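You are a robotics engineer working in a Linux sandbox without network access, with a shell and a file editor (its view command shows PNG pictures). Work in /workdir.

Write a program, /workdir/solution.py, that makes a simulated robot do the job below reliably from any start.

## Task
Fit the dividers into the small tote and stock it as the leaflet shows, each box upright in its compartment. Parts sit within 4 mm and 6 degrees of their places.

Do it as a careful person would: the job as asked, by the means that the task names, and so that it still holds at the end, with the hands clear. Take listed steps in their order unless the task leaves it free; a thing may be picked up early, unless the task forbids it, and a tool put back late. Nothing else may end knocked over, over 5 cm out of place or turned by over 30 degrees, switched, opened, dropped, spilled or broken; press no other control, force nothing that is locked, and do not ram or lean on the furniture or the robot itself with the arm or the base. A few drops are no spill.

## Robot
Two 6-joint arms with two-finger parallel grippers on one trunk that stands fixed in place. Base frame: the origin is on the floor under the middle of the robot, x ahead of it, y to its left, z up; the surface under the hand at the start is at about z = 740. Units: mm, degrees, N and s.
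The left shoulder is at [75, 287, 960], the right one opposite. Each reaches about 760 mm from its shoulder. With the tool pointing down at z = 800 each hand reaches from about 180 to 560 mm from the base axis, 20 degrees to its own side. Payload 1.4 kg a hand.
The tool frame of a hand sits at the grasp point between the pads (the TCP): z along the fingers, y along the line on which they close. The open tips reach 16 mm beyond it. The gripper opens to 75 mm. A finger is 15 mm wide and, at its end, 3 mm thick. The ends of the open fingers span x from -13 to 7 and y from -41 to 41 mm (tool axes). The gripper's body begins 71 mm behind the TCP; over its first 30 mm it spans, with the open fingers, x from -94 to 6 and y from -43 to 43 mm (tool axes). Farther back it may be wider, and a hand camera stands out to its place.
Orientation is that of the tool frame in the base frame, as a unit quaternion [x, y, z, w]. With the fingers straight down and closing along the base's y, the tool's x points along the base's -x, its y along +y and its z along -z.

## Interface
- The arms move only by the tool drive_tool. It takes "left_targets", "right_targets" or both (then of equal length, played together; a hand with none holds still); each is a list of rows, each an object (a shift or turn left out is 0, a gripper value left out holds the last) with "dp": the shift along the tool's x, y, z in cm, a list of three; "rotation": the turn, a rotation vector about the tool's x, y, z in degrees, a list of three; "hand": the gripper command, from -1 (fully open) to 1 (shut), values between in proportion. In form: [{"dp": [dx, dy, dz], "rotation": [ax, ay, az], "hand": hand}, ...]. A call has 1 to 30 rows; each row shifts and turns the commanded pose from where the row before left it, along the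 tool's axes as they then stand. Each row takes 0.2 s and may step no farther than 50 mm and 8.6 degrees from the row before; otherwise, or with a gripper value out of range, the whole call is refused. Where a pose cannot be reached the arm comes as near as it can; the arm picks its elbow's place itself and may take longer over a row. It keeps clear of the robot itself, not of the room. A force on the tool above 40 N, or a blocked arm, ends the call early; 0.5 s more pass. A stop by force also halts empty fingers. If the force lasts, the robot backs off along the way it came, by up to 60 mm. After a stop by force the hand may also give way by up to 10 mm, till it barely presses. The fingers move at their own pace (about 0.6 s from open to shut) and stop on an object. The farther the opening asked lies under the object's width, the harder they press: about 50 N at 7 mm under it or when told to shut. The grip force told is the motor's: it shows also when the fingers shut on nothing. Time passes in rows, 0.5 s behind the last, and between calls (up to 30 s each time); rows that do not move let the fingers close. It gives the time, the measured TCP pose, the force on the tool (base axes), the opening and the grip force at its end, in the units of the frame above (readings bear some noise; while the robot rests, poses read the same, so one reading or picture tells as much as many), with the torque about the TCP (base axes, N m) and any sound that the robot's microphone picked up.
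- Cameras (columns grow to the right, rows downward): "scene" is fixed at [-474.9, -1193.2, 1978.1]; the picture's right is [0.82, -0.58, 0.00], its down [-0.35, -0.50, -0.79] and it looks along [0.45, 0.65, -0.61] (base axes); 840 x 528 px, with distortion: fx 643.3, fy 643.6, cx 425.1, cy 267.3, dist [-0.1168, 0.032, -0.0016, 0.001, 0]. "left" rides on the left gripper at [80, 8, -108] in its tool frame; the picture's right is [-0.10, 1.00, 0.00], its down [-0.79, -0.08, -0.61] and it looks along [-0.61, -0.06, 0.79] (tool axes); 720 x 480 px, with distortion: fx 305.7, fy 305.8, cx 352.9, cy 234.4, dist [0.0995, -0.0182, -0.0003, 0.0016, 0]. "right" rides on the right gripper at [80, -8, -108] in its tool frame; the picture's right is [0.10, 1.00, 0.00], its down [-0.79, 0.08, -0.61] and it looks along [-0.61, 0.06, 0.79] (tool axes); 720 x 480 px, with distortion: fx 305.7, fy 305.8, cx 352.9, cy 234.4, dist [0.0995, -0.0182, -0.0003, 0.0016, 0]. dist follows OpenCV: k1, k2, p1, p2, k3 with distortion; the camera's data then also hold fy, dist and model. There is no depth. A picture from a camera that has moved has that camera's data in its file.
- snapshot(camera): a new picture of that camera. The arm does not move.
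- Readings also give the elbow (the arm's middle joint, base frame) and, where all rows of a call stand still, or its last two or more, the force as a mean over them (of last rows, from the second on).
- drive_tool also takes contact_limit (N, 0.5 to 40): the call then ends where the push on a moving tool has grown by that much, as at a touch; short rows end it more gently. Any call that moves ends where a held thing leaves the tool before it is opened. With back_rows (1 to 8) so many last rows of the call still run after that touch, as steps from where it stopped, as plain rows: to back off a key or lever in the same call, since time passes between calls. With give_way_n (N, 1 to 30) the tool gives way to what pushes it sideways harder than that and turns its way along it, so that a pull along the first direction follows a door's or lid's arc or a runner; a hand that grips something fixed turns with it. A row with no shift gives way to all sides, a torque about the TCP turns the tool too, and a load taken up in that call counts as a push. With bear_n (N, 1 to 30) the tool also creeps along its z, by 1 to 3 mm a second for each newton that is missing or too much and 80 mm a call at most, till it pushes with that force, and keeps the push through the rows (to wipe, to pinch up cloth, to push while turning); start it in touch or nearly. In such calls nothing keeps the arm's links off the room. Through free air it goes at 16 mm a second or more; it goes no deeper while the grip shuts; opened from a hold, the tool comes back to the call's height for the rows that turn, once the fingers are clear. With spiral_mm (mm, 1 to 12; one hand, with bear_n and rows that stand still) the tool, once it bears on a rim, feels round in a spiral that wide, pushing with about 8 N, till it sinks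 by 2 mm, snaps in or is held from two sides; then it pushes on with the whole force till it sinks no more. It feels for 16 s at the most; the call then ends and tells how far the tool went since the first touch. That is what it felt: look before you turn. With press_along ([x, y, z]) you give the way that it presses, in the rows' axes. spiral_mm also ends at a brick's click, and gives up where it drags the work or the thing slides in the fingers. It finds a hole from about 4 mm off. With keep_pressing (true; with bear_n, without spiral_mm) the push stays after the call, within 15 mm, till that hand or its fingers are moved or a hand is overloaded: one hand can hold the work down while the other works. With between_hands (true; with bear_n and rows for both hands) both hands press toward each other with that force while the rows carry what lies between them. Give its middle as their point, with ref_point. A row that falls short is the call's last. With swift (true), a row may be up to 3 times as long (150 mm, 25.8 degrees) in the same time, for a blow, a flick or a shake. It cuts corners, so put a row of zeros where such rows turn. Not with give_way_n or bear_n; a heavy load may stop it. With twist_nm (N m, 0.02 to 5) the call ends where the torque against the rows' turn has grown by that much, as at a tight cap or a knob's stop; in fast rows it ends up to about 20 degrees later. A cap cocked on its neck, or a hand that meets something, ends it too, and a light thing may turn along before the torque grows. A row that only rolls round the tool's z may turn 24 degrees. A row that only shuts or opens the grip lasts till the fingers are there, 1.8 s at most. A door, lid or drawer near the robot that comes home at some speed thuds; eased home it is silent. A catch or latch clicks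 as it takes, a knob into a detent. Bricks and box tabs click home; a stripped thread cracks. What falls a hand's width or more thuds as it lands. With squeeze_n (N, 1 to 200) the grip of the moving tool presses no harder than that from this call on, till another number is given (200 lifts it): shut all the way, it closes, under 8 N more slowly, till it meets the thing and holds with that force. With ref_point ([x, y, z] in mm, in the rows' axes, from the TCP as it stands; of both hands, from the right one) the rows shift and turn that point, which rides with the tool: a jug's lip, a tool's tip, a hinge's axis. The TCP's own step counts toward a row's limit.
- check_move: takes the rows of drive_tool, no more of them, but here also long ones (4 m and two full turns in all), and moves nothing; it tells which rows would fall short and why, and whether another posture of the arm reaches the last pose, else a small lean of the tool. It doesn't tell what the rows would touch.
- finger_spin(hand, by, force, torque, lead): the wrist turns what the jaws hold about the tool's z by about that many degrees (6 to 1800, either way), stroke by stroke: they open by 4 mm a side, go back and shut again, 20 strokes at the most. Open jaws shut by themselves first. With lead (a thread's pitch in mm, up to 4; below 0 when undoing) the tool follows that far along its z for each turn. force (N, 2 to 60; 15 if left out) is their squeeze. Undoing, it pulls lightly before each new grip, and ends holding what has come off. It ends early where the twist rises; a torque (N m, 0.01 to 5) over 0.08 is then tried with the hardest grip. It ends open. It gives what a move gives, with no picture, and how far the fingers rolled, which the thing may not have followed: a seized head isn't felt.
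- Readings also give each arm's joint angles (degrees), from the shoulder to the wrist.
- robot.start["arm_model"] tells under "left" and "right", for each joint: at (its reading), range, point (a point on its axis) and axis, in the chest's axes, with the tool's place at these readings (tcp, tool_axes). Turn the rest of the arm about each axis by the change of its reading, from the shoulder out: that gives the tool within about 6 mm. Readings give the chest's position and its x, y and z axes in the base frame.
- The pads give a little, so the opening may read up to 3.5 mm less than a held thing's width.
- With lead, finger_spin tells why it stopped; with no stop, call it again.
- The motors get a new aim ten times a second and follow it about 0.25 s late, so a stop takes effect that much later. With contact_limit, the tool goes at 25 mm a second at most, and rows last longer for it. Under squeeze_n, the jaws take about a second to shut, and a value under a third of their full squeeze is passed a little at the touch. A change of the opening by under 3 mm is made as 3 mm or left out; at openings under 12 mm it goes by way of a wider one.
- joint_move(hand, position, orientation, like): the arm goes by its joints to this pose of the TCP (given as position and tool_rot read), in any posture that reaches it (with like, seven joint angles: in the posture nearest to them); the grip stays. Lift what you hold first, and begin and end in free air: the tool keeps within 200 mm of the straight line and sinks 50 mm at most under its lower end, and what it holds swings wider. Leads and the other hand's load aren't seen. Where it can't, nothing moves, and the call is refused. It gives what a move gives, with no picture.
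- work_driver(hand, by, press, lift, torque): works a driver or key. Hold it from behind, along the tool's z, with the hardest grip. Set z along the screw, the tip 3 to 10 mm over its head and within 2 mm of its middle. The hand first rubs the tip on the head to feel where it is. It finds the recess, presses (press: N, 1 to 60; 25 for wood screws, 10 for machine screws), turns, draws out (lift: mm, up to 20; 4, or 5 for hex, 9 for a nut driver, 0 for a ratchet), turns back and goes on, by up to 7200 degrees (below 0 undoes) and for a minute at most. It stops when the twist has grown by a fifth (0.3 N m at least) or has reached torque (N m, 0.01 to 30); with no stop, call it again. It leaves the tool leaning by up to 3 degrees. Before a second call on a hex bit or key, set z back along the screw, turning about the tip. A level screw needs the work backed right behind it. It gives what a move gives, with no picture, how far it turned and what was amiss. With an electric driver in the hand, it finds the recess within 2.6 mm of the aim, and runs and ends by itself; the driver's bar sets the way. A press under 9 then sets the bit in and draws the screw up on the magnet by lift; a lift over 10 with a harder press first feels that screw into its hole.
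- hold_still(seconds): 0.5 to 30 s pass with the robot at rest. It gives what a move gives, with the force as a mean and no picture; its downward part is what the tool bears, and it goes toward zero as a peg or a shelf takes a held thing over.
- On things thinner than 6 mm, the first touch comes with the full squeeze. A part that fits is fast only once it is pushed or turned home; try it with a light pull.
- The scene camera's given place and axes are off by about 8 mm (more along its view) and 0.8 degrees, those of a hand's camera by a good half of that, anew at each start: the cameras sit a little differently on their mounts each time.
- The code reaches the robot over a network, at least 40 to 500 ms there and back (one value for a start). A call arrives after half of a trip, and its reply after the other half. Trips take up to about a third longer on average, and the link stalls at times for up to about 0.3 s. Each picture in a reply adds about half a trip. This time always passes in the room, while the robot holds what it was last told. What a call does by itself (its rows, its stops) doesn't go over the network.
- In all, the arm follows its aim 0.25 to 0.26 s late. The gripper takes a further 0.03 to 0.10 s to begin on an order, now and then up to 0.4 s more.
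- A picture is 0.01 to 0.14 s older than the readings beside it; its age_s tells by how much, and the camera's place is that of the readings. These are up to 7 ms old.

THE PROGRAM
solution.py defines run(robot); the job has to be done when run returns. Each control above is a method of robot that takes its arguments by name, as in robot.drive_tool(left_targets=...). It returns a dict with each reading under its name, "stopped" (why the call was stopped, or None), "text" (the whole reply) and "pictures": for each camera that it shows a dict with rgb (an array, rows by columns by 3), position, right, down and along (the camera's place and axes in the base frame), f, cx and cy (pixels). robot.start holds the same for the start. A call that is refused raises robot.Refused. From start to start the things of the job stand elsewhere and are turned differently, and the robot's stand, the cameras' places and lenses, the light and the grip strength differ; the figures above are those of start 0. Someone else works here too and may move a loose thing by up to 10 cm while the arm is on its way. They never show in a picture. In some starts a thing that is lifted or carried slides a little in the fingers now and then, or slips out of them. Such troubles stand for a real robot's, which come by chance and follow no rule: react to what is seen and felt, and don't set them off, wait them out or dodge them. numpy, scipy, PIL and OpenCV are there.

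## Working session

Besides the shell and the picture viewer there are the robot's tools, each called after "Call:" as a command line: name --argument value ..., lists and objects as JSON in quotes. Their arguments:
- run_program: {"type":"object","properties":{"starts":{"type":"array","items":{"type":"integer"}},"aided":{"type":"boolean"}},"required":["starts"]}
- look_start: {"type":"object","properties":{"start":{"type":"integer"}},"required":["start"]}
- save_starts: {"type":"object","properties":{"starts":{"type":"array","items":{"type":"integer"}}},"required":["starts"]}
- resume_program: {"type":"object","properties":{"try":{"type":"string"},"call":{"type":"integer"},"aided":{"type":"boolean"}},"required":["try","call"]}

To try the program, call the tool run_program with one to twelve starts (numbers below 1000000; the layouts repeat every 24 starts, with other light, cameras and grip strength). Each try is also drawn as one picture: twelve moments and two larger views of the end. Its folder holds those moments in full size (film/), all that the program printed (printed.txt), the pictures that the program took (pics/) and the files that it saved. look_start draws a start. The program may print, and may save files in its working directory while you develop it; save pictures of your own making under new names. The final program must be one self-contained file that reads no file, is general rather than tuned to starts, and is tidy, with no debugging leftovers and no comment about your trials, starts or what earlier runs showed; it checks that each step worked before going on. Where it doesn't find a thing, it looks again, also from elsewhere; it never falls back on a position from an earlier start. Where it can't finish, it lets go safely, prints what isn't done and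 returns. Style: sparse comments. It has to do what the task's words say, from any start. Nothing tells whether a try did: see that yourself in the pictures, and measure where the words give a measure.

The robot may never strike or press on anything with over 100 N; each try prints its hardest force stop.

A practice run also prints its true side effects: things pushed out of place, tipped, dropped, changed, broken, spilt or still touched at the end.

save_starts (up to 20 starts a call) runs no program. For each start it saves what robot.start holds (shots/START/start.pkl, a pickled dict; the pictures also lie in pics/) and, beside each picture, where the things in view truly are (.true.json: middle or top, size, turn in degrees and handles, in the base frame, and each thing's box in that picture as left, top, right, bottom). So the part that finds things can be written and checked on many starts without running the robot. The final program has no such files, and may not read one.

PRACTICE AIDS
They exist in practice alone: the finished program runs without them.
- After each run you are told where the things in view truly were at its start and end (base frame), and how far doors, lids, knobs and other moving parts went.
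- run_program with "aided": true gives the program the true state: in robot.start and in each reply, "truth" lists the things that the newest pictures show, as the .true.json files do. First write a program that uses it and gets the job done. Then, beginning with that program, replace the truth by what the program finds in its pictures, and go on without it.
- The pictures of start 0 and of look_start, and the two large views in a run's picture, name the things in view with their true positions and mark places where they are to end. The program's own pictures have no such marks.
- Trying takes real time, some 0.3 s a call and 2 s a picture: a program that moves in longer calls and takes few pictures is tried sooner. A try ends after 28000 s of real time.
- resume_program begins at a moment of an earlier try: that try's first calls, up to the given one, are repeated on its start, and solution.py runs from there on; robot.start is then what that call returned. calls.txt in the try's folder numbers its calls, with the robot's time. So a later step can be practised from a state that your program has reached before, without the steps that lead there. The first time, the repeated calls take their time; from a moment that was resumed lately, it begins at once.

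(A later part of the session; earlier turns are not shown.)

```bash
cd /workdir && sed -n 311,610p mod/f_world.py
```

```text
            sure = better and (norm(thing.corners() - corners).max() < 4 or self.plain(arm, view, thing, 0.5))
            self.notes.append(("review", thing.kind, round(share, 2), round(worst, 2), count, round(new_share, 2), round(new_worst, 2), self.state.x[thing.slot].round(1), better, sure))
            if sure:
                break
            thing.anchor = anchor
            self.state.restore(before)
        shares = {member: self.agreement(arm, view, *(family if member is thing else [member])) for member in family}
        return {member: share for member, (share, _, count) in shares.items() if count}

    def covered(self, arm):
        return arm.lens.cover([part for limb in self.arms for part in limb.outline(arm.camera)], 5)

    def develop(self, arm, picture):
        """The view of a picture; the table in it is told by its colour against the grey of the gripper."""
        rgb, covered = picture["rgb"] + 1.0, self.covered(arm)
        grey = rgb[-80:][covered[-80:]].mean(0)
        expected = TABLE_TINT * grey / grey[1]
        spots = apply(inverse(arm.camera.pose()), grid(range(200, 620, 6), range(-560, 560, 6), [TABLE]))
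        at, clear = arm.lens.locate(spots, covered)
        colours = rgb[at][clear]
        gains = np.log(colours / expected)
        colours = colours[(abs(gains - gains[:, 1:2]) < 0.1).all(1)]
        if len(colours) > 300:
            arm.table_tints.append(np.median(colours, 0))
        return View(rgb, arm.lens, covered, np.median(arm.table_tints or [expected], 0))

    def in_sight(self, arm, view, things):
        """The edge points of each thing that nothing hides."""
        camera, solids, sights = arm.camera.pose(), self.solids(), {}
        for thing in things:
            points = apply(thing.pose(), thing.shape.edges[:, 0])
            seen = apply(inverse(camera), points)
            nearest, farthest = thing.shape.ranges.T
            clear = view.lens.locate(seen, view.covered)[1] & (norm(seen) > nearest) & (norm(seen) < farthest)
            if clear.any():
                clear[clear] = ~hidden(camera[:3, 3], points[clear], solids)
            if clear.sum() >= 12:
                sights[thing] = thing.shape.edges[clear]
        return sights

    @staticmethod
    def relative(arm, thing):
        """A thing's pose in the camera's frame, and the rates of its twist by the state."""
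        T = thing.pose()
        return inverse(arm.camera.pose()) @ T, adjoint(inverse(T)) @ (thing.jacobian() - arm.camera.jacobian())

    def align(self, arm, view, sights):
        """Searches coarsely wherever the state is too uncertain for the fine fit to catch."""
        P = self.state.P.copy()
        relations = {thing: self.relative(arm, thing) for thing in sights}
        rates = {thing: view.edge_offsets(T, thinned(sights[thing], 20), 2)[1] @ J for thing, (T, J) in relations.items()}

        def blur(thing):
            return np.sqrt(np.mean(np.sum(rates[thing] @ P * rates[thing], 1)).clip(0))

        standing = [thing for thing in sights if not thing.held]
        for group in [standing] * (len(standing) > 1) + [[thing] for thing in sights]:
            lead = min(group, key=blur)
            if blur(lead) < 1.3 or sum(len(sights[thing]) for thing in group) < 20:
                continue
            T, J = self.relative(arm, lead)
            S = J @ P @ J.T + 1e-4 * np.eye(6)
            root = np.linalg.cholesky(S)
            edges = thinned(np.concatenate([moved_edges(inverse(lead.pose()) @ thing.pose(), sights[thing])
                                            for thing in group]), 140)
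            tops = [(view.tints[thing.shape.tint], apply(inverse(lead.pose()) @ thing.pose(), thing.shape.top[::3]))
                    for thing in group if thing.kind in BOXES and not thing.fallen and not thing.held and blur(lead) > 5]

            def score(v, tolerance):
                poses = T @ from_twist(v @ root.T)
                total = view.edge_score(poses, edges, tolerance) - 0.1 * (v ** 2).sum(1)
                for tint, points in tops:
                    at, clear = view.lens.locate(apply(poses, points), view.covered)
                    total += (clear * (tint[at] - 0.6)).mean(1) * 0.5 * len(edges) / len(group)
                return total

            count = int(np.clip(150 * blur(lead), 400, 3000))
            best = climb(score, RNG.normal(size=(2 * count, 6)) * 1.3, np.full(6, 0.5), min(3 * blur(lead), 16), count)
            found, gain = T @ from_twist(root @ best), P @ J.T @ np.linalg.inv(S)
            for _ in range(2):
                self.state.x += gain @ to_twist(inverse(self.relative(arm, lead)[0]) @ found)
            P -= gain @ J @ P

    def track(self, arm, view, things, least=0.5, search=True):
        """An iterated Kalman update from those of the things whose edges agree with the picture."""
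        state, prior = self.state, self.state.x.copy()
        if search:
            self.align(arm, view, self.in_sight(arm, view, things))
        sights = self.in_sight(arm, view, things)
        agreement = {}
        for reach in (5, 4, 3, 3, 2, 2):
            rates, weights, pulls = [], [], []
            for thing, edges in sights.items():
                T, J = self.relative(arm, thing)
                offsets, slopes = view.edge_offsets(T, edges, reach)
                agreement[thing] = np.mean(abs(offsets) < 0.45 * reach)
                if agreement[thing] > (least if reach == 2 else 0.4):
                    trust = 100 / max(len(edges), 40) * min(1, 300 / norm(T[:3, 3])) ** 2
                    w = trust * (abs(offsets) < 50) / (1 + (3 * offsets / reach) ** 2) ** 2
                    rates.append(J)
                    weights.append(slopes.T * w @ slopes @ J)
                    pulls.append(slopes.T @ (w * offsets))
            if not rates:
                state.x[:] = prior
                return agreement
            J, HJ = np.vstack(rates), np.vstack(weights)
            gain = np.linalg.solve((np.eye(len(J)) + HJ @ state.P @ J.T).T, J @ state.P).T
            state.x[:] = prior + gain @ (np.concatenate(pulls) + HJ @ (state.x - prior))
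        state.P -= gain @ HJ @ state.P
        state.P[:] = (state.P + state.P.T) / 2
        return agreement

    def tinted(self, arm, view, thing, skin, tint=None):
        """Which of these points of a thing are in sight, and which have its tint."""
        T, camera = thing.pose(), arm.camera.pose()
        at, loom = view.sample(inverse(camera) @ T, skin)
        covered = hidden(camera[:3, 3], apply(T, skin[:, 0]), self.solids(but=[thing]))
        return (loom > 0) & ~covered, view.tints[tint or thing.shape.tint][at]

    @staticmethod
    def extent(arm, things):
        return arm.lens.cover([apply(inverse(arm.camera.pose()) @ T, half * CORNERS)
                               for thing in things for T, half in thing.solids()], 4)

    def scatter(self, arm, view, mask, turns, points, levels):
        """Middles for a turned shape at these heights that bring these points of it onto pixels of the mask,
        and which of them are worth a try."""
        camera, pixels = arm.camera.pose(), np.argwhere(mask & ~view.covered)[:, ::-1]
        if len(pixels) < 120:
            return None, np.zeros(0, bool)
        rays = view.lens.rays(pixels[RNG.integers(len(pixels), size=len(turns))]) @ camera[:3, :3].T
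        points = apply(turns, points[RNG.integers(len(points), size=(len(turns), 1))])[:, 0]
        ranges = (levels + points[:, 2] - camera[2, 3]) / np.minimum(rays[:, 2], -1e-3)
        middles = camera[:3, 3] + rays * ranges[:, None] - points
        near = ((middles[:, :2] > WORK_AREA[0]) & (middles[:, :2] < WORK_AREA[1])).all(1)
        near &= (ranges > 50) & (ranges * norm(rays) < 620)
        return middles, near & (near.mean() * len(pixels) >= 80)

    def guess_standing(self, arm, view, kind, taken):
        """The likeliest pose on the table of a thing of this kind among the pixels not yet explained."""
        shape, back = SHAPES[kind], inverse(arm.camera.pose())
        level, edges = TABLE + 6 * (kind in DIVIDERS) + shape.half[2], thinned(shape.edges, 70)
        fresh = view.tints[shape.tint] & ~taken
        yaws = RNG.uniform(-90, 90, 3000) * (0.4 if kind in ("tote", "leaflet") else 1)
        middles, near = self.scatter(arm, view, fresh, turn(Z, yaws), shape.top, level)
        if not near.any():
            return None

        def poses(v):
            return shift(v[..., 0], v[..., 1], level) @ turn(Z, v[..., 2])

        def score(v, tolerance):
            T = back @ poses(v)
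            at, loom = view.sample(T, shape.skin)
            return (view.edge_score(T, edges, tolerance)
                    + ((loom > 0) * np.where(fresh[at], 0.5, -0.8)).sum(-1) * 40 / len(shape.skin))

        sigma = np.array([5, 5, 250 / shape.half.max()])
        best = climb(score, np.column_stack([middles[:, :2], yaws])[near], sigma, 12, 500)
        return poses(best) if score(best[None], 3)[0] > 4 else None

    def guess_fallen(self, arm, view, kind):
        """Likely poses, of any tilt and height, of a thing of this kind."""
        shape, camera = FALLEN[kind], arm.camera.pose()
        edges, count = thinned(shape.edges, 80), 5000
        tint = cv2.morphologyEx(view.tints[shape.tint].astype(np.uint8), cv2.MORPH_OPEN, np.ones((3, 3), np.uint8))
        tint = cv2.morphologyEx(tint, cv2.MORPH_CLOSE, np.ones((15, 15), np.uint8)) > 0
        fresh = tint & ~self.extent(arm, [thing for thing in self.things
                                          if shape.tint in ("white", FALLEN[thing.kind].tint)])
        worth = np.where(fresh, 1.0, np.where(self.extent(arm, self.things), -0.2, -1.2))
        area = 8 * (shape.half.prod() / shape.half).sum() / len(shape.skin)
        flat = RNG.random((count, 1)) < 0.4
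        turns = np.column_stack([RNG.uniform(-180, 180, count), [0, 90] + RNG.normal(0, 25, (count, 2)) * ~flat])
        turns = pose(rotation=Rotation.from_euler("ZYX", turns, degrees=True).as_matrix())
        levels = TABLE + abs(turns[:, 2, :3]) @ shape.half + RNG.uniform(0, 90, count) * RNG.integers(2, size=count)
        middles, near = self.scatter(arm, view, fresh, turns, shape.skin[:, 0], levels)
        if not near.any():
            return
        # Each guess: the direction and the depth of the middle, and the rotation, all in the camera's frame.
        crowd = to_twist(inverse(camera) @ pose(middles[near]) @ turns[near])
        crowd[:, :2] /= crowd[:, 2:3]
        weight = area * np.median(crowd[:, 2]) ** 2 / 250

        def poses(v):
            return from_twist(np.concatenate([v[..., :2] * v[..., 2:3], v[..., 2:]], -1))

        def score(v, tolerance):
            T = poses(v)
            at, loom = view.sample(T, shape.skin)
            heights = (camera @ T)[:, 2]
            lowest = heights[:, 3] - abs(heights[:, :3]) @ shape.half - TABLE
            return (view.edge_score(T, edges, tolerance) + weight * (loom * worth[at]).sum(-1)
                    - abs(lowest - np.clip(lowest, 0, 100)))

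        for _ in range(3):
            yield camera @ poses(climb(score, RNG.permutation(crowd)[:count // 2],
                                       np.array([0.02, 0.02, 14, 9, 9, 9]), 20, 800, 9))

    def discover(self, arm, view, shares):
        """Adds the things that stand on the table in the picture and were not known there."""
        taken = self.extent(arm, [thing for thing, share in shares.items() if share > 0.5])
        for kind in ("purple", "blue", "green", "orange", "red", "tote", "leaflet", "long", "short"):
            misses = 0
            while misses < 2 and self.state.unused and (kind in BOXES or COUNTS[kind] > sum(
                    shares.get(thing, 1) > 0.5 for thing in self.of_kind(kind))):
                T = self.guess_standing(arm, view, kind, taken)
                if T is None:
                    break
                before = self.state.copy()
                thing = Thing(self.state, kind, None, T, (25, 25, 0.1, 0.05, 0.05, 10))
                inside = self.surveyed and kind in (*BOXES, *DIVIDERS) and self.over_tote(T[:3, 3])
                rivals = [other for other in self.things if self.overlap(thing, other)]
                self.things = [other for other in self.things if other not in rivals] + [thing]
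                found = not inside and self.convincing(arm, view, thing) and all(
                    not other.seated and (other.kind == kind or shares.get(other, 0) < 0.5) for other in rivals)
                taken |= self.extent(arm, [thing])
                self.things += rivals
                if found:
                    shares[self.adopt(thing, rivals)] = 1
                else:
                    self.state.restore(before)
                    self.forget(thing)
                    misses += 1

    def seek(self, arm, view, kind, shares):
        """Looks for a missing thing in its places in the tote, and then in any pose at all."""
        if kind in ("tote", "leaflet") or not self.of_kind("tote"):
            return
        for parent, anchor in itertools.chain([(self.tote, local) for name, local in SLOTS if name == kind],
                                              ((None, T) for T in self.guess_fallen(arm, view, kind))):
            before = self.state.copy()
            thing = Thing(self.state, kind, parent, anchor, 0, fallen=not parent)
            thing.loosen(thing.freedom()[0])
            self.things.append(thing)
            if self.convincing(arm, view, thing) and not any(self.overlap(thing, other) for other in self.things[:-1]):
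                shares[self.adopt(thing, [])] = 1
                return
            self.state.restore(before)
            self.forget(thing)

    def adopt(self, thing, rivals):
        """Lets a new find take the place of what was wrongly believed to be there."""
        if self.surveyed and len(thing.shape.marks):
            thing.top_proof = 0
        if thing.kind in ("tote", "leaflet") and len(self.of_kind(thing.kind)) > 1:
            rivals = rivals + self.of_kind(thing.kind)[:1]
        for other in set(rivals):
            if other.kind == thing.kind:
                for child in self.things:
                    child.parent = thing if child.parent is other else child.parent
            self.forget(other)
        return thing

    @staticmethod
    def overlap(thing, other):
        if other.held:
            return False
        if norm(thing.pose()[:3, 3] - other.pose()[:3, 3]) < (5 if thing.seated or thing.fallen else 20):
            return other.kind != "tote"
        depth = gap(apply(thing.pose(), thing.shape.edges[:, 0] * 0.98), other.solids())
        return (depth < (-2.5 if thing.parent or thing.fallen else 0.5)).mean() > 0.05

    def convincing(self, arm, view, thing):
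        """Fits a supposed thing to the picture, and tells whether it is plainly there."""
        self.track(arm, view, [thing], 0.7, search=thing.parent is not None)
        share, worst, count = self.agreement(arm, view, thing)
        self.notes.append(("new", thing.kind, thing.pose()[:3, 3].round(), *np.round([share, worst, count], 2), False))
        if share < 0.7 or worst < 0.5 or count < 34:
            return False
        if self.plain(arm, view, thing):
            self.notes.append(("new", thing.kind, thing.pose()[:3, 3].round(), *np.round([share, worst, count], 2), True))
            return True
        if self.plain(arm, view, thing, 0):
            self.leads.append((thing.kind, thing.pose()))
        return False

    def plain(self, arm, view, thing, rigour=1.0):
        """Whether a fitted thing has its tint, enough of it is in sight, and its edges pin it down."""
        shown, tinted = self.tinted(arm, view, thing, thing.shape.skin)
        edges, camera = self.in_sight(arm, view, [thing]).get(thing), arm.camera.pose()
        shaded = thing.held or thing.seated or thing.kind == "tote" and rigour < 1
        if edges is None or not shaded and 2 * tinted[shown].sum() <= shown.sum():
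            return False
        offsets, slopes = view.edge_offsets(self.relative(arm, thing)[0], edges, 2)
        slopes = slopes[abs(offsets) < 0.9][:, thing.leeway(1, 1) > 0]
        sigma = np.sqrt(np.trace(np.linalg.inv(slopes.T @ slopes + 1e-3 * np.eye(slopes.shape[1]))[:2, :2]))
        top = apply(thing.pose(), thing.shape.skin[:, 0] if thing.fallen else thing.shape.top)
        clear = view.lens.locate(apply(inverse(camera), top), view.covered)[1]
        if thing.kind != "tote":
            clear &= ~hidden(camera[:3, 3], top, self.solids(but=[thing]))
        end_hidden = thing.kind in DIVIDERS and not thing.fallen and not clear[[0, 1, -2, -1]].all()
        least = 0.93 if end_hidden else {"tote": 0.4, "leaflet": 0.2}.get(thing.kind, 0.6)
        return (thing.held or clear.mean() >= least * rigour) and sigma * rigour < (3 if thing.fallen else 1.5)
```

```bash
cd /workdir && cat mod/g_arm.py mod/h_job.py
```

```text
# ---------------------------------------------------------------- moving

DITHER = np.outer([*np.linspace(2.4, 0.7, 20) * (-1) ** np.arange(20), 0], FRICTION * [1, 1, -1, 1, 1, 1])
CRUISE = 868
PARKED = np.array([-35, -12, 105, 70, 90, 0.0])
# What the robot keeps clear of by its own readings: its plate, its column and the arms' feet.
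TRUNK = [(shift(30, 0, 830), np.array([139, 440, 36])), (shift(0, 0, 1200), np.array([65, 65, 500])),
         *[(shift(60, y, 930), np.array([68, 68, 70])) for y in (-300, 300)]]


def way_out(T):
    """The direction in which open fingers come and go: upward along their pads, or else straight back."""
    straight = (abs(T[..., 2, 1:2]) > 0.5) | (T[..., 2, 3:] > CRUISE)
    return np.where(straight, -T[..., :3, 2], unit(Z - T[..., 2, 1:2] * T[..., :3, 1]))


class Mishap(Exception):
    """A step did not go as planned; the job takes stock and goes on."""


class Arm(Limb):
    def __init__(self, robot, state, side):
        super().__init__(state, side, robot.start)
        self.robot, self.grip_force, self.partner, self.sees = robot, 0, None, set()
        self.aim, self.bias, self.rows_since_sync = self.q, np.zeros(6), np.inf

    def read(self, reply):
        for arm in (self, self.partner):
            arm.moved_to(arm.joints_read(reply))
            arm.opening, arm.grip_force = reply[arm.side + "_opening"], reply[arm.side + "_finger_force"]

    def send(self, rows, **options):
        for k in range(0, len(rows), 30):
            reply = self.robot.drive_tool(**{self.side + "_targets": rows[k:k + 30]}, **options)
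            self.read(reply)
            trouble = reply["stopped"] or next((key for key in reply if "out of reach" in key), None)
            if trouble:
                self.aim, self.bias, self.rows_since_sync = self.q, np.zeros(6), np.inf
                raise Mishap(f"{self.side} arm: {trouble}")
        self.rows_since_sync += len(rows)

    def resync(self):
        """Makes the commanded pose known: rows only add to it, and their errors add up."""
        T = forward(self.sign, self.aim)
        try:
            self.read(self.robot.joint_move(hand=self.side, position=T[:3, 3].tolist(),
                                            orientation=Rotation.from_matrix(T[:3, :3]).as_quat().tolist(),
                                            like=np.insert(self.aim, 2, 0).tolist()))
            self.rows_since_sync = 0
        except self.robot.Refused:
            note("REFUSED resync")
            pass

    def drive(self, waypoints, speed=40, **options):
        """Goes through joint waypoints, in rows of at most speed mm."""
        if self.rows_since_sync == np.inf:
            self.resync()
        path = [self.aim]
        for q in waypoints:
            way = forward(self.sign, np.linspace(path[-1], q, 9))
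            steps = to_twist(inverse(way[:-1]) @ way[1:])
            count = 8 * max(norm(steps[:, :3]).max() / speed, norm(steps[:, 3:]).max() / min(speed / 5, 8))
            path += list(np.linspace(path[-1], q, 1 + max(1, int(np.ceil(count))))[1:])
        poses = forward(self.sign, np.array(path))
        self.aim = path[-1]
        self.send([{"dp": (step[:3] / 10).tolist(), "rotation": step[3:].tolist()}
                   for step in to_twist(inverse(poses[:-1]) @ poses[1:])], **options)

    def set_opening(self, opening, **options):
        self.send([{"hand": float(np.clip(1 - opening / 37.5, -1, 1))}, {}], **options)

    def reach(self, T):
        q = self.joints_for(T)
        if np.min(joint_margin(q)) < -0.5:
            raise Mishap(f"out of the {self.side} arm's reach")
        return q

    def raised(self, T, height, direction=Z):
        """The pose off T by that height, or as far as the arm reaches."""
        rises = pose(np.outer(np.linspace(0, height, 25), direction)) @ T
        return rises[np.cumprod(joint_margin(self.joints_for(rises[1:])) > 2).sum()]

    def glide(self, T, speed=15, dither=DITHER, free=True, **options):
        """Goes in a straight line, leading each joint by its friction, and comes to rest there."""
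        start = self.pose()
        twist = to_twist(inverse(start) @ T)
        count = int(np.ceil(max(norm(twist[:3]) / speed, norm(twist[3:]) * 5 / speed, 1)))
        line = np.vstack([self.q, self.reach(start @ from_twist(np.arange(1, count + 1)[:, None] / count * twist))])
        lead = FRICTION * np.clip(np.diff(line, axis=0) / 0.2, -1, 1) * 0.8
        self.drive([*(line[1:] + lead + self.bias), *(line[-1] + self.bias + dither)], **options)
        if len(dither) and free:
            self.learn(line[-1])

    def settle(self, T, free=True):
        """Shakes the joints free of their friction at a pose nearby."""
        q = self.reach(T)
        self.drive(q + self.bias + DITHER)
        if free:
            self.learn(q)

    def learn(self, q):
        """Takes a miss in free air into the bias; less of what mere friction may explain."""
        def limited(change, most):
            twist = to_twist(inverse(forward(self.sign, q)) @ forward(self.sign, q + change))
            return change * most / max(norm(twist[:3]), 6 * norm(twist[3:]), most)

        miss = limited(q - self.q, 18)
        self.bias = limited(self.bias + 0.9 * miss - 0.45 * np.clip(miss, -0.4 * FRICTION, 0.4 * FRICTION), 35)

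    def lift(self, height, direction=Z, speed=15):
        self.glide(self.raised(self.pose(), height, direction), speed, DITHER[:0])

    def withdraw(self):
        """Takes the open fingers away from what stands between them."""
        self.bias, direction = np.zeros(6), way_out(self.pose())
        self.lift(26, direction, 8)
        self.lift(max(CRUISE - self.pose()[2, 3], 35), direction)

    def clearance(self, q, solids, opening=None, load=None, between=(), other=None):
        """The room in mm around the arm at each row of joints; the fingers may touch the solids between them."""
        q, opening = np.atleast_2d(q), self.opening if opening is None else opening
        slight = np.concatenate([finger_points(opening, side) for side in (-1, 1)] + ([] if load is None else [load]), -2)
        true, read = self.frames(q), with_tool(link_frames(self.sign, q))
        centres, points = self.ball_centres(true), apply(true[:, 6], slight)
        radii, hand = self.balls[:, 3] + np.where(self.links < 3, 10, 4), self.links > 2
        rooms = [np.minimum(gap(centres, [*solids, *between]), centres[..., 2] - TABLE) - radii,
                 np.minimum(gap(points, solids, 35), points[..., 2] - TABLE),
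                 gap(self.ball_centres(read)[:, hand], TRUNK) - radii[hand] + 10,
                 gap(apply(read[:, 6], slight), TRUNK, 35)]
        if other is not None:
            rooms.append((norm(centres[:, :, None] - other[:, :3]) - other[:, 3]).min(2) - radii - 15)
            rooms.append((norm(points[:, ::3, None] - other[:, :3]) - other[:, 3]).min(2) - 15)
        return np.hstack(rooms).min(1)

    def load(self):
        return apply(self.held.local(), thinned(SHAPES[self.held.kind].edges[:, 0], 90)) if self.held else None

    def bulk(self, q=None, loaded=True):
        """Balls (x, y, z, radius) that take in the arm and, with the smallest radius, its fingers and load."""
        frames = self.frames(self.q if q is None else q)
        slight = np.vstack([finger_points(self.opening, side)[::4] for side in (-1, 1)]
                           + ([self.load()[::2]] if self.held and loaded else []))
        return np.vstack([np.column_stack([self.ball_centres(frames), self.balls[:, 3]]),
                          np.column_stack([apply(frames[6], slight), np.full(len(slight), 4)])])

    def route(self, goal, solids, other):
        """Joint waypoints that keep the arm and its load clear on the way to the goal, or None."""
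        def room(q):
            return self.clearance(q, solids, load=self.load(), other=other)

        ends = np.array([self.q, goal])
        tools, rooms = self.pose(ends), room(ends)

        def free(a, b):
            way = np.linspace(a, b, 2 + int(abs(b - a).max() / 3))
            off = norm(self.pose(way)[:, None, :3, 3] - tools[:, :3, 3])
            return (room(way) >= np.minimum((rooms - 3 + 0.15 * off).min(1), 22)).all()

        if free(self.q, goal):
            return [goal]
        inward = (self.stand.anchor[:3, 3] - tools[:, :3, 3]) * [1, 1, 0]
        for attempt in range(200):
            raised = pose(inward * RNG.uniform(-0.002 * attempt, min(0.02 * attempt, 0.5), (2, 1))
                          + Z * RNG.uniform(20, 60 + 2 * attempt, (2, 1)))
            vias = self.joints_for(raised @ tools) + RNG.normal(size=(2, 6)) * max(attempt - 30, 0) / 8
            if joint_margin(vias).min() > 3 and free(self.q, vias[0]) and free(vias[1], goal):
                middle = vias.mean(0) + (PARKED - vias.mean(0)) * [0, 1, 1, 0, 0, 0] * RNG.uniform(0.2, 1)
                if free(*vias):
                    return [*vias, goal]
                if free(vias[0], middle) and free(middle, vias[1]):
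                    return [vias[0], middle, vias[1], goal]
        return None


# ---------------------------------------------------------------- going places and looking

def slab(top):
    """The space over the whole table up to that height."""
    return shift(520, 0, TABLE), np.array([400, 800, top - TABLE])


class Cell:
    def __init__(self, robot):
        self.robot, state = robot, Filter(46)
        self.arms = [Arm(robot, state, side) for side in ("right", "left")]
        self.arms[0].partner, self.arms[1].partner = self.arms[::-1]
        self.world = World(state, self.arms)

    def obstacles(self, but=()):
        solids = self.world.solids(but=[*but, *(arm.held for arm in self.arms)])
        solids += [stand for kind, stand in self.world.stands.items() if kind not in but]
        if not self.world.surveyed:
            solids.append(slab(870))
        if not self.world.of_kind("leaflet"):
            solids.append((shift(800, 0, TABLE), np.array([200, 380, 280])))
        return solids

    def travel(self, arm, goal):
        """Goes to these joints, if it can above all that someone may have moved unseen."""
        solids, other = self.obstacles(), arm.partner.bulk()
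        high = arm.clearance([arm.q, goal], [slab(828)], load=arm.load()).min() > 0
        way = high and arm.route(goal, [*solids, slab(828)], other) or arm.route(goal, solids, other)
        if not way:
            raise Mishap(f"no free way for the {arm.side} arm")
        arm.bias, arm.sees = arm.bias * 0.5, set()
        arm.drive(way, 28 if arm.held else 42)
        if arm.rows_since_sync > 200:
            arm.resync()

    def park(self, arm):
        if abs(arm.aim - PARKED).max() > 1:
            self.travel(arm, PARKED)

    def look(self, arm):
        """Takes a picture, and returns the things that it shows where they are thought to be."""
        shares = self.world.see(arm, self.robot.snapshot(camera=arm.side)["pictures"][arm.side])
        arm.sees = {thing for thing, share in shares.items() if share > 0.6 - 0.05 * thing.held}
        return arm.sees

    def find(self, arm, thing):
        """Looks for a thing where it should be; if it is not seen, again with less trust in it and in the arm."""
        for slack in (0.3, 0.8, 0):
            if thing in self.look(arm):
                return True
            arm.doubt(slack)
            if thing in self.world.things:
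                thing.loosen(thing.leeway(6 * slack, 6 * slack))
        return False

    def in_view(self, thing):
        return any(thing in arm.sees for arm in self.arms)

    def viewpoint(self, arm, targets, worth, ranges, other=None, count=3000):
        """Joints from which the camera has the best view; worth(eyes, visible) rates each candidate."""
        azimuth, slant = RNG.uniform(-180, 180, count), RNG.uniform(5, 60, count)
        aims = targets[RNG.integers(len(targets), size=(count, 3))]
        aims = np.where(RNG.random((count, 1)) < 0.5, aims.mean(1), aims[:, 0])
        cameras = (pose(aims) @ turn(Z, azimuth) @ turn(X, 180 + slant) @ shift(z=-RNG.uniform(*ranges, count))
                   @ turn(Z, RNG.normal(0, 20, count)) @ turn(X, -RNG.uniform(15, 30, count)))
        joints = arm.joints_for(cameras @ inverse(arm.camera.local()))
        reached = joint_margin(joints) > 8
        joints, cameras = joints[reached], cameras[reached]
        other = arm.partner.bulk() if other is None else other
        eyes = cameras[:, :3, 3]
        visible = arm.lens.locate(apply(inverse(cameras), targets), arm.lens.cover(arm.outline(arm.camera)[:3], 14, rim=16))[1]
        visible &= ~hidden(eyes, targets, self.world.solids(but=[limb.held for limb in self.arms]))
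        sight = targets - eyes[:, None]
        for *centre, radius in other[other[:, 3] > 4]:
            along = np.clip((sight * (centre - eyes[:, None])).sum(-1) / (sight ** 2).sum(-1), 0, 1)
            visible &= norm(eyes[:, None] + along[..., None] * sight - centre) > radius + 5
        rating = worth(eyes, visible) * (1 - abs(joints - arm.q).max(1) / 900)
        order = np.argsort(-rating)
        for best in (order[k:k + 25] for k in range(0, len(order), 25)):
            roomy = arm.clearance(joints[best], self.obstacles(), load=arm.load(), other=other) > 25
            if roomy.any():
                return joints[best[roomy][0]], rating[best[roomy][0]], visible[best[roomy][0]]
        return arm.q, 0, np.zeros(len(targets), bool)

    def inspect(self, points, arms=None, ranges=(170, 400)):
        """Looks at these points, all in one picture if it can, with the arm that sees them best."""
        def worth(eyes, visible):
            return visible.mean(1) ** 4 * (1 - norm(eyes - points.mean(0)) / 1200)

        options = [(*self.viewpoint(arm, points, worth, ranges), arm) for arm in arms or self.arms]
        q, _, _, arm = max(options, key=lambda option: option[1])
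        self.travel(arm, q)
        return self.look(arm)

    def inspect_tote(self, arm):
        return self.inspect(apply(self.world.tote.pose(), CORNERS[1::2] * [105, 155, 60]), [arm], (220, 400))

    def survey(self):
        """Looks over the table until everything has been seen."""
        spots = grid(range(180, 830, 45), range(-680, 580, 45), [830])
        unseen = np.ones(len(spots))

        def in_range(eyes):
            return norm(spots - eyes[:, None]) < np.minimum(500, 1.7 * (eyes[:, 2:] - 830))

        for turn_number in range(30):
            arm = self.arms[turn_number // 4 % 2]
            if len(self.world.album) >= 10:
                self.world.calibrate()
            searching = self.world.calibrated
            if searching and not self.world.missing():
                break
            self.park(arm.partner)
            leads = [lead for lead in self.world.leads if lead[0] in self.world.missing()]
            if searching and turn_number % 2 == 0 and leads:
                kind, T = leads[-1 - turn_number // 2 % len(leads)]
                self.inspect(apply(T, 1.15 * SHAPES[kind].top), ranges=(220, 450))
                continue

            def worth(eyes, visible):
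                return (visible * in_range(eyes)) @ unseen

            q, _, visible = self.viewpoint(arm, spots, worth, (260, 420))
            self.travel(arm, q)
            self.look(arm)
            unseen[visible & in_range(arm.camera.pose()[None, :3, 3])[0]] *= 0.3
        self.world.close_survey()
```

```bash
cd /workdir && cat mod/i_plan.py
```

```text
# ---------------------------------------------------------------- planning

Move = collections.namedtuple("Move", "cost arm thing grasp goal handover", defaults=[False])
NO_MOVE = Move(np.inf, None, None, None, None)
EASY, HARD = 15, 40


def cheapest(moves):
    return min([NO_MOVE, *moves], key=lambda move: move.cost)


def grasps_from_above(pitches, alongs, levels, scale):
    """Tool poses whose fingertips reach down to the levels, and what speaks against each."""
    pitch, along, level = grid(pitches, alongs, levels).T
    tip = 15 * np.cos(np.radians(pitch)) + 6 * abs(np.sin(np.radians(pitch)))
    return shift(along, 0, level + tip) @ pointing(0, pitch), (along / scale) ** 2 + (pitch / 20) ** 2


def grasps_of(kind, any_side=False):
    """Tool poses in a thing's frame, and what speaks against each."""
    half = SHAPES[kind].half
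    if kind in BOXES:
        grasps, costs = grasps_from_above((-20, -10, 0, 10, 20, 30, 37, 44, 51, 58, 65, 71), (0, -6, -12, -17), [half[2] - 22], 6)
        more, extra = grasps_from_above(range(-90, 91, 9), [0], (-8, 6), 6)
        extra = 3 + extra / 10
    else:
        alongs = np.arange(24 - half[0], half[0] - 22, 7)
        grasps, costs = grasps_from_above((-40, -30, -20, -10, 0, 10, 20, 30, 37, 44, 51, 58), alongs, [half[2] - 22], 28)
        more, extra = grasps_from_above(range(-20, 41, 10), alongs[::2], (-3, -8), 28)
        more, extra = turn(X, 90) @ more, 12 + 2 * extra
    if not any_side:
        return grasps, costs
    grasps, costs = np.concatenate([grasps, more]), np.concatenate([costs, extra])
    return np.concatenate([grasps, turn(X, 180) @ grasps]), np.tile(costs, 2)


def crowding(grasps):
    """What speaks against a grasp of a divider if the other hand is to take it by the middle."""
    hand = apply(grasps, np.array([(0, 0, 0), (-94, 0, -60), (90, 0, -120)]))[..., 0]
    return (np.maximum(45 - (hand * np.sign(hand[..., :1])).min(-1), 0) / 14) ** 2


def openings_for(kind, grasp):
    """How far the fingers may open beside a thing, the widest first."""
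    width = 2 * abs(grasp[..., :3, 1]) @ SHAPES[kind].half
    return np.minimum(width[..., None] + (23, 18, 14, 10), 75)


class Planner(Cell):
    def __init__(self, robot):
        super().__init__(robot)
        self.setbacks, self.errand, self.first_stands = [], None, {}

    def place_of(self, slot):
        return self.world.tote.pose() @ slot[1]

    def occupant(self, slot):
        """The thing that stands in a slot, well or not."""
        for thing in self.world.of_kind(slot[0]):
            twist = misfit(thing.kind, thing.pose(), self.place_of(slot))
            if not thing.held and norm(twist[:3]) < 20 and norm(twist[3:]) < 25:
                return thing
        return None

    def loose(self):
        placed = [self.occupant(slot) for slot in SLOTS]
        return [thing for thing in self.world.things if thing not in placed and thing.kind in (*BOXES, *DIVIDERS)]

    def strain(self, arm, thing, T, grasps, rise, but=(), least=1, askew=0):
        """What it costs to have the thing at T in each grasp and each of its like turns; infinite where it cannot be."""
        tools = T @ turn(Z, askew) @ turns_of(thing.kind) @ grasps[:, None]
        rises = pose(way_out(tools)[:, :, None] * np.array([[0], [45], [rise]]))
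        joints = arm.joints_for(rises @ tools[:, :, None])
        margin = joint_margin(joints).min(-1)
        able = margin > least + 2
        cost = np.where(able, np.maximum(12 - margin, 0) / 2, np.inf)
        if self.world.over_tote(T[:3, 3]):  # an outstretched arm is unsteady
            cost[able] += (np.maximum(62 - joints[able][..., 2].min(-1), 0) / (11 if thing.kind in BOXES else 7)) ** 2
        if able.any():
            openings = openings_for(thing.kind, inverse(T) @ tools[able])[:, -1].repeat(2)
            room = arm.clearance(joints[able][:, :2].reshape(-1, 6), self.obstacles(but=[thing, *but]),
                                 openings, between=thing.solids(T)).reshape(-1, 2).min(1)
            cost[able] += np.where(room > least, np.maximum(7 - room, 0), np.inf)
        for limb, tool in self.setbacks:
            if limb is arm:
                off = inverse(tool) @ tools
                cost += 12 * np.exp(-(norm(off[..., :3, 3]) / 30) ** 2 - 12 * (3 - np.trace(off[..., :3, :3], 0, -2, -1)))
        return cost

    def best_move(self, thing, goal, memo, start=None, but=(), rise=88):
        """The cheapest way to bring a thing to a goal in one hold, as if the things in but were not there.

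        Without a goal, it is the best hold for a handover. A box that cannot be taken squarely is taken askew.
        """
        start = thing.pose() if start is None else start
        any_side = thing.fallen and (start[2, 2] < 0.95 or goal is None or goal[2, 2] < 0.95)
        grasps, costs = grasps_of(thing.kind, any_side)

        def strain(arm, T, height, least=1, askew=0):
            key = (arm, thing, T.tobytes(), height, askew, any_side, *but)
            if key not in memo:
                memo[key] = self.strain(arm, thing, T, grasps, height, but, least, askew)
            return memo[key]

        best = Move(np.inf, None, thing, None, goal)
        for askew, arm in itertools.product((0, -18, 18) if thing.kind in BOXES and not any_side else [0], self.arms):
            if best.cost < abs(askew) * 2:
                break
            picks = strain(arm, start, 45, -3 if thing.fallen and thing.kind in DIVIDERS else 1, askew)
            total = picks.min(1) + abs(askew) + costs * (1 + abs(askew) / 30)
            if total.min() < best.cost:
                total += crowding(grasps) - 0.6 * costs if goal is None else strain(arm, goal, rise).min(1)
                k = np.argmin(total)
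                if total[k] < best.cost:
                    grasp = turn(Z, askew) @ turns_of(thing.kind)[np.argmin(picks[k])] @ grasps[k]
                    best = Move(total[k], arm, thing, grasp, goal)
        return best

    def best_way(self, thing, goal, memo, start=None, but=()):
        """The best move to a goal; that of a divider may go by way of the other hand."""
        move = self.best_move(thing, goal, memo, start, but)
        if thing.kind in DIVIDERS and move.cost > 22:
            pick = self.best_move(thing, None, memo, start, but)
            if pick.cost + 22 < move.cost:
                return pick._replace(cost=pick.cost + 22, goal=goal, handover=True)
        return move

    def free_spots(self, box, near, away=None, lying=False):
        """Poses on the table with room around them for a box, the handiest first."""
        spots = grid(range(200, 581, 15), range(-560, 501, 15), [TABLE + 10])
        spots = spots[self.world.on_ground(spots, 20 + 20 * lying)]
        room = gap(spots, self.obstacles(but=[box]))
        free = (room > 52 + 18 * lying) & ~self.world.over_tote(spots) & (away is None or norm(spots[:, :2] - away) > 230)
        spots, room = spots[free], room[free]
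        spots = spots[np.argsort(norm(spots[:, :2] - near) - 3 * room + RNG.uniform(0, 120, len(spots)))][:60]
        return (shift(spots[:, 0], spots[:, 1], TABLE + box.shape.half[0 if lying else 2])
                @ turn(Z, RNG.uniform(-180, 180, len(spots))) @ turn(Y, 90 * lying))

    def relay(self, box, goal, stops, memo):
        """The first of two moves that bring a box to its goal by way of one of the stops."""
        found = []
        for stop in stops:
            first = self.best_move(box, stop, memo)
            cost = first.cost + 9 + (self.best_move(box, goal, memo, stop).cost if first.arm else 0)
            found += [first._replace(cost=cost)] * int(cost < np.inf)
            if len(found) > 5:
                break
        return cheapest(found)

    def detour(self, box, goal, memo):
        """The first move of a way over the table; a lying box may have to be turned before it can be stood up."""
        near = (goal + box.pose())[:2, 3] * [0.3, 0.5]
        stops = self.free_spots(box, near)
        best = self.relay(box, goal, stops, memo)
        for stop in stops[:8 * box.fallen]:
            best = best if best.arm else self.relay(box, stop, self.free_spots(box, near, lying=True)[:30], memo)
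        return best

    def unblock(self, thing, goal, memo):
        """A move that takes away the box that hinders a thing most."""
        def cost(but):
            return self.best_way(thing, None if thing.fallen else goal, memo, but=but).cost

        spot, found = thing.pose()[:2, 3], []
        for box in self.loose():
            if box.kind in BOXES and box is not thing and min(norm(box.pose()[:2, 3] - [spot, goal[:2, 3]])) < 220:
                if cost([box]) + 6 < cost([]):
                    away = cheapest(self.best_move(box, stop, memo)
                                    for stop in self.free_spots(box, box.pose()[:2, 3], spot)[:12])
                    found.append(away._replace(cost=away.cost + cost([box]) + 6 + HARD * thing.fallen))
        return cheapest(found)

    def assign(self, slots, memo):
        """A direct move for each of the slots; what has fallen is not left out."""
        moves = []
        for kind in dict.fromkeys(kind for kind, _ in slots):
            goals = [self.place_of(slot) for slot in slots if slot[0] == kind]
            things = [thing for thing in self.loose() if thing.kind == kind]
            table = [[self.best_way(thing, goal, memo) for thing in things] for goal in goals]
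            moves += min(([row[k] for row, k in zip(table, order)]
                          for order in itertools.permutations(range(len(things)), min(len(goals), len(things)))),
                         key=lambda chosen: sum(min(move.cost, HARD) - 2 * HARD * move.thing.fallen for move in chosen))
        return moves

    def plan(self, slots):
        """The next move: for what has fallen, or else for the slot that is hardest to fill."""
        memo = {}
        for move in sorted(self.assign(slots, memo), key=lambda move: (not move.thing.fallen, -move.cost)):
            if move.cost > EASY:
                move = cheapest([move, self.unblock(move.thing, move.goal, memo),
                                 self.detour(move.thing, move.goal, memo) if move.thing.kind in BOXES else NO_MOVE])
            if move.arm:
                return move
        return NO_MOVE

    def plan_drag(self, kind, slots):
        """A small move of a stand, by one of its dividers, that brings them all within easy reach; else NO_MOVE."""
        dividers = [thing for thing in self.world.of_kind(kind) if not thing.parent and not thing.fallen]
        (place, half), memo, others = self.world.stands[kind], {}, self.obstacles(but=[kind, *dividers])
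        first = nearest_turn(kind, place, self.first_stands.setdefault(kind, place))
        points = np.vstack([apply(place, grid(*[np.linspace(-1, 1, 9)] * 2, [1]) * half)]
                           + [apply(divider.pose(), divider.shape.edges[::3, 0]) for divider in dividers])

        def cost_after(D, divider):
            return min(self.best_way(divider, self.place_of(slot), memo, D @ divider.pose(), dividers).cost for slot in slots)

        dividers.sort(key=lambda divider: -cost_after(np.eye(4), divider))
        best = NO_MOVE._replace(cost=min(cost_after(np.eye(4), dividers[0]), 99) - 10 if dividers else 0)
        for _ in range(100 * (best.cost > 5)):
            twist = np.array([*turn(Z, RNG.uniform(0, 360))[:3, 0] * RNG.uniform(10, 38), 0, 0, RNG.uniform(-22, 22)])
            way = place @ from_twist(np.linspace(0.2, 1, 5)[:, None] * twist) @ inverse(place)
            total = to_twist(inverse(first) @ way[-1] @ place)
            if norm(total[:3]) > 40 or abs(total[5]) > 24 or gap(apply(way, points), others).min() < min(8, gap(points, others).min()):
                continue
            cost = 0
            for divider in dividers:
                if cost < best.cost:
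                    cost = max(cost, cost_after(way[-1], divider) + norm(twist) / 20)
            for divider in dividers * int(cost < best.cost):
                move = self.best_move(divider, way[-1] @ divider.pose(), memo, but=dividers, rise=45)
                if cost + move.cost / 5 < best.cost:
                    best = move._replace(cost=cost + move.cost / 5)
        return best if best.arm else NO_MOVE

    def plan_handover(self, giver, goal):
        """The joints at which one arm offers its divider, and the grasp in which the other takes it."""
        divider, taker, solids, count = giver.held, giver.partner, self.obstacles(), 4000
        grasps, costs = grasps_of(divider.kind)
        costs = np.minimum(costs + self.strain(taker, divider, goal, grasps, 88).min(1),
                           HARD + 0.4 * costs + crowding(grasps))
        grasps = (turns_of(divider.kind) @ grasps[np.argsort(costs), None]).reshape(-1, 4, 4)
        back = shift(z=(0, -65))
        tools = (pose(RNG.uniform((240, -140, 900), (460, 140, 1050), (count, 3)))
                 @ pointing(RNG.uniform(-180, 180, count), RNG.uniform(0, 100, count)) @ turn(Z, RNG.uniform(-120, 120, count)))
        offers = giver.joints_for(tools[:, None] @ back)
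        margins = joint_margin(offers).min(1)
        offered, offers, margins = tools[margins > 12] @ divider.local(), offers[margins > 12], margins[margins > 12]
        for grasp in grasps:
            takes = taker.joints_for((offered @ grasp)[:, None] @ back)
            margin = np.minimum(margins, joint_margin(takes).min(1)) * ((offered @ grasp)[:, 2, 3] > CRUISE + 25)
            for k in np.argsort(-1 * (margin > 12) * (np.minimum(margin, 25) + 10 * offered[:, 2, 2]))[:3]:
                if (margin[k] > 12
                        and taker.clearance(takes[k], solids, 26, between=divider.solids(offered[k]),
                                            other=giver.bulk(offers[k, 0], loaded=False)).min() > 8
                        and giver.clearance(offers[k], solids, 75, other=taker.bulk(takes[k, 0])).min() > 0
                        and giver.clearance(offers[k, 0], [*solids, slab(828)], load=giver.load())[0] > 10):
                    return offers[k, 0], grasp
        raise Mishap(f"no way is found to hand the {divider.name} over")
```

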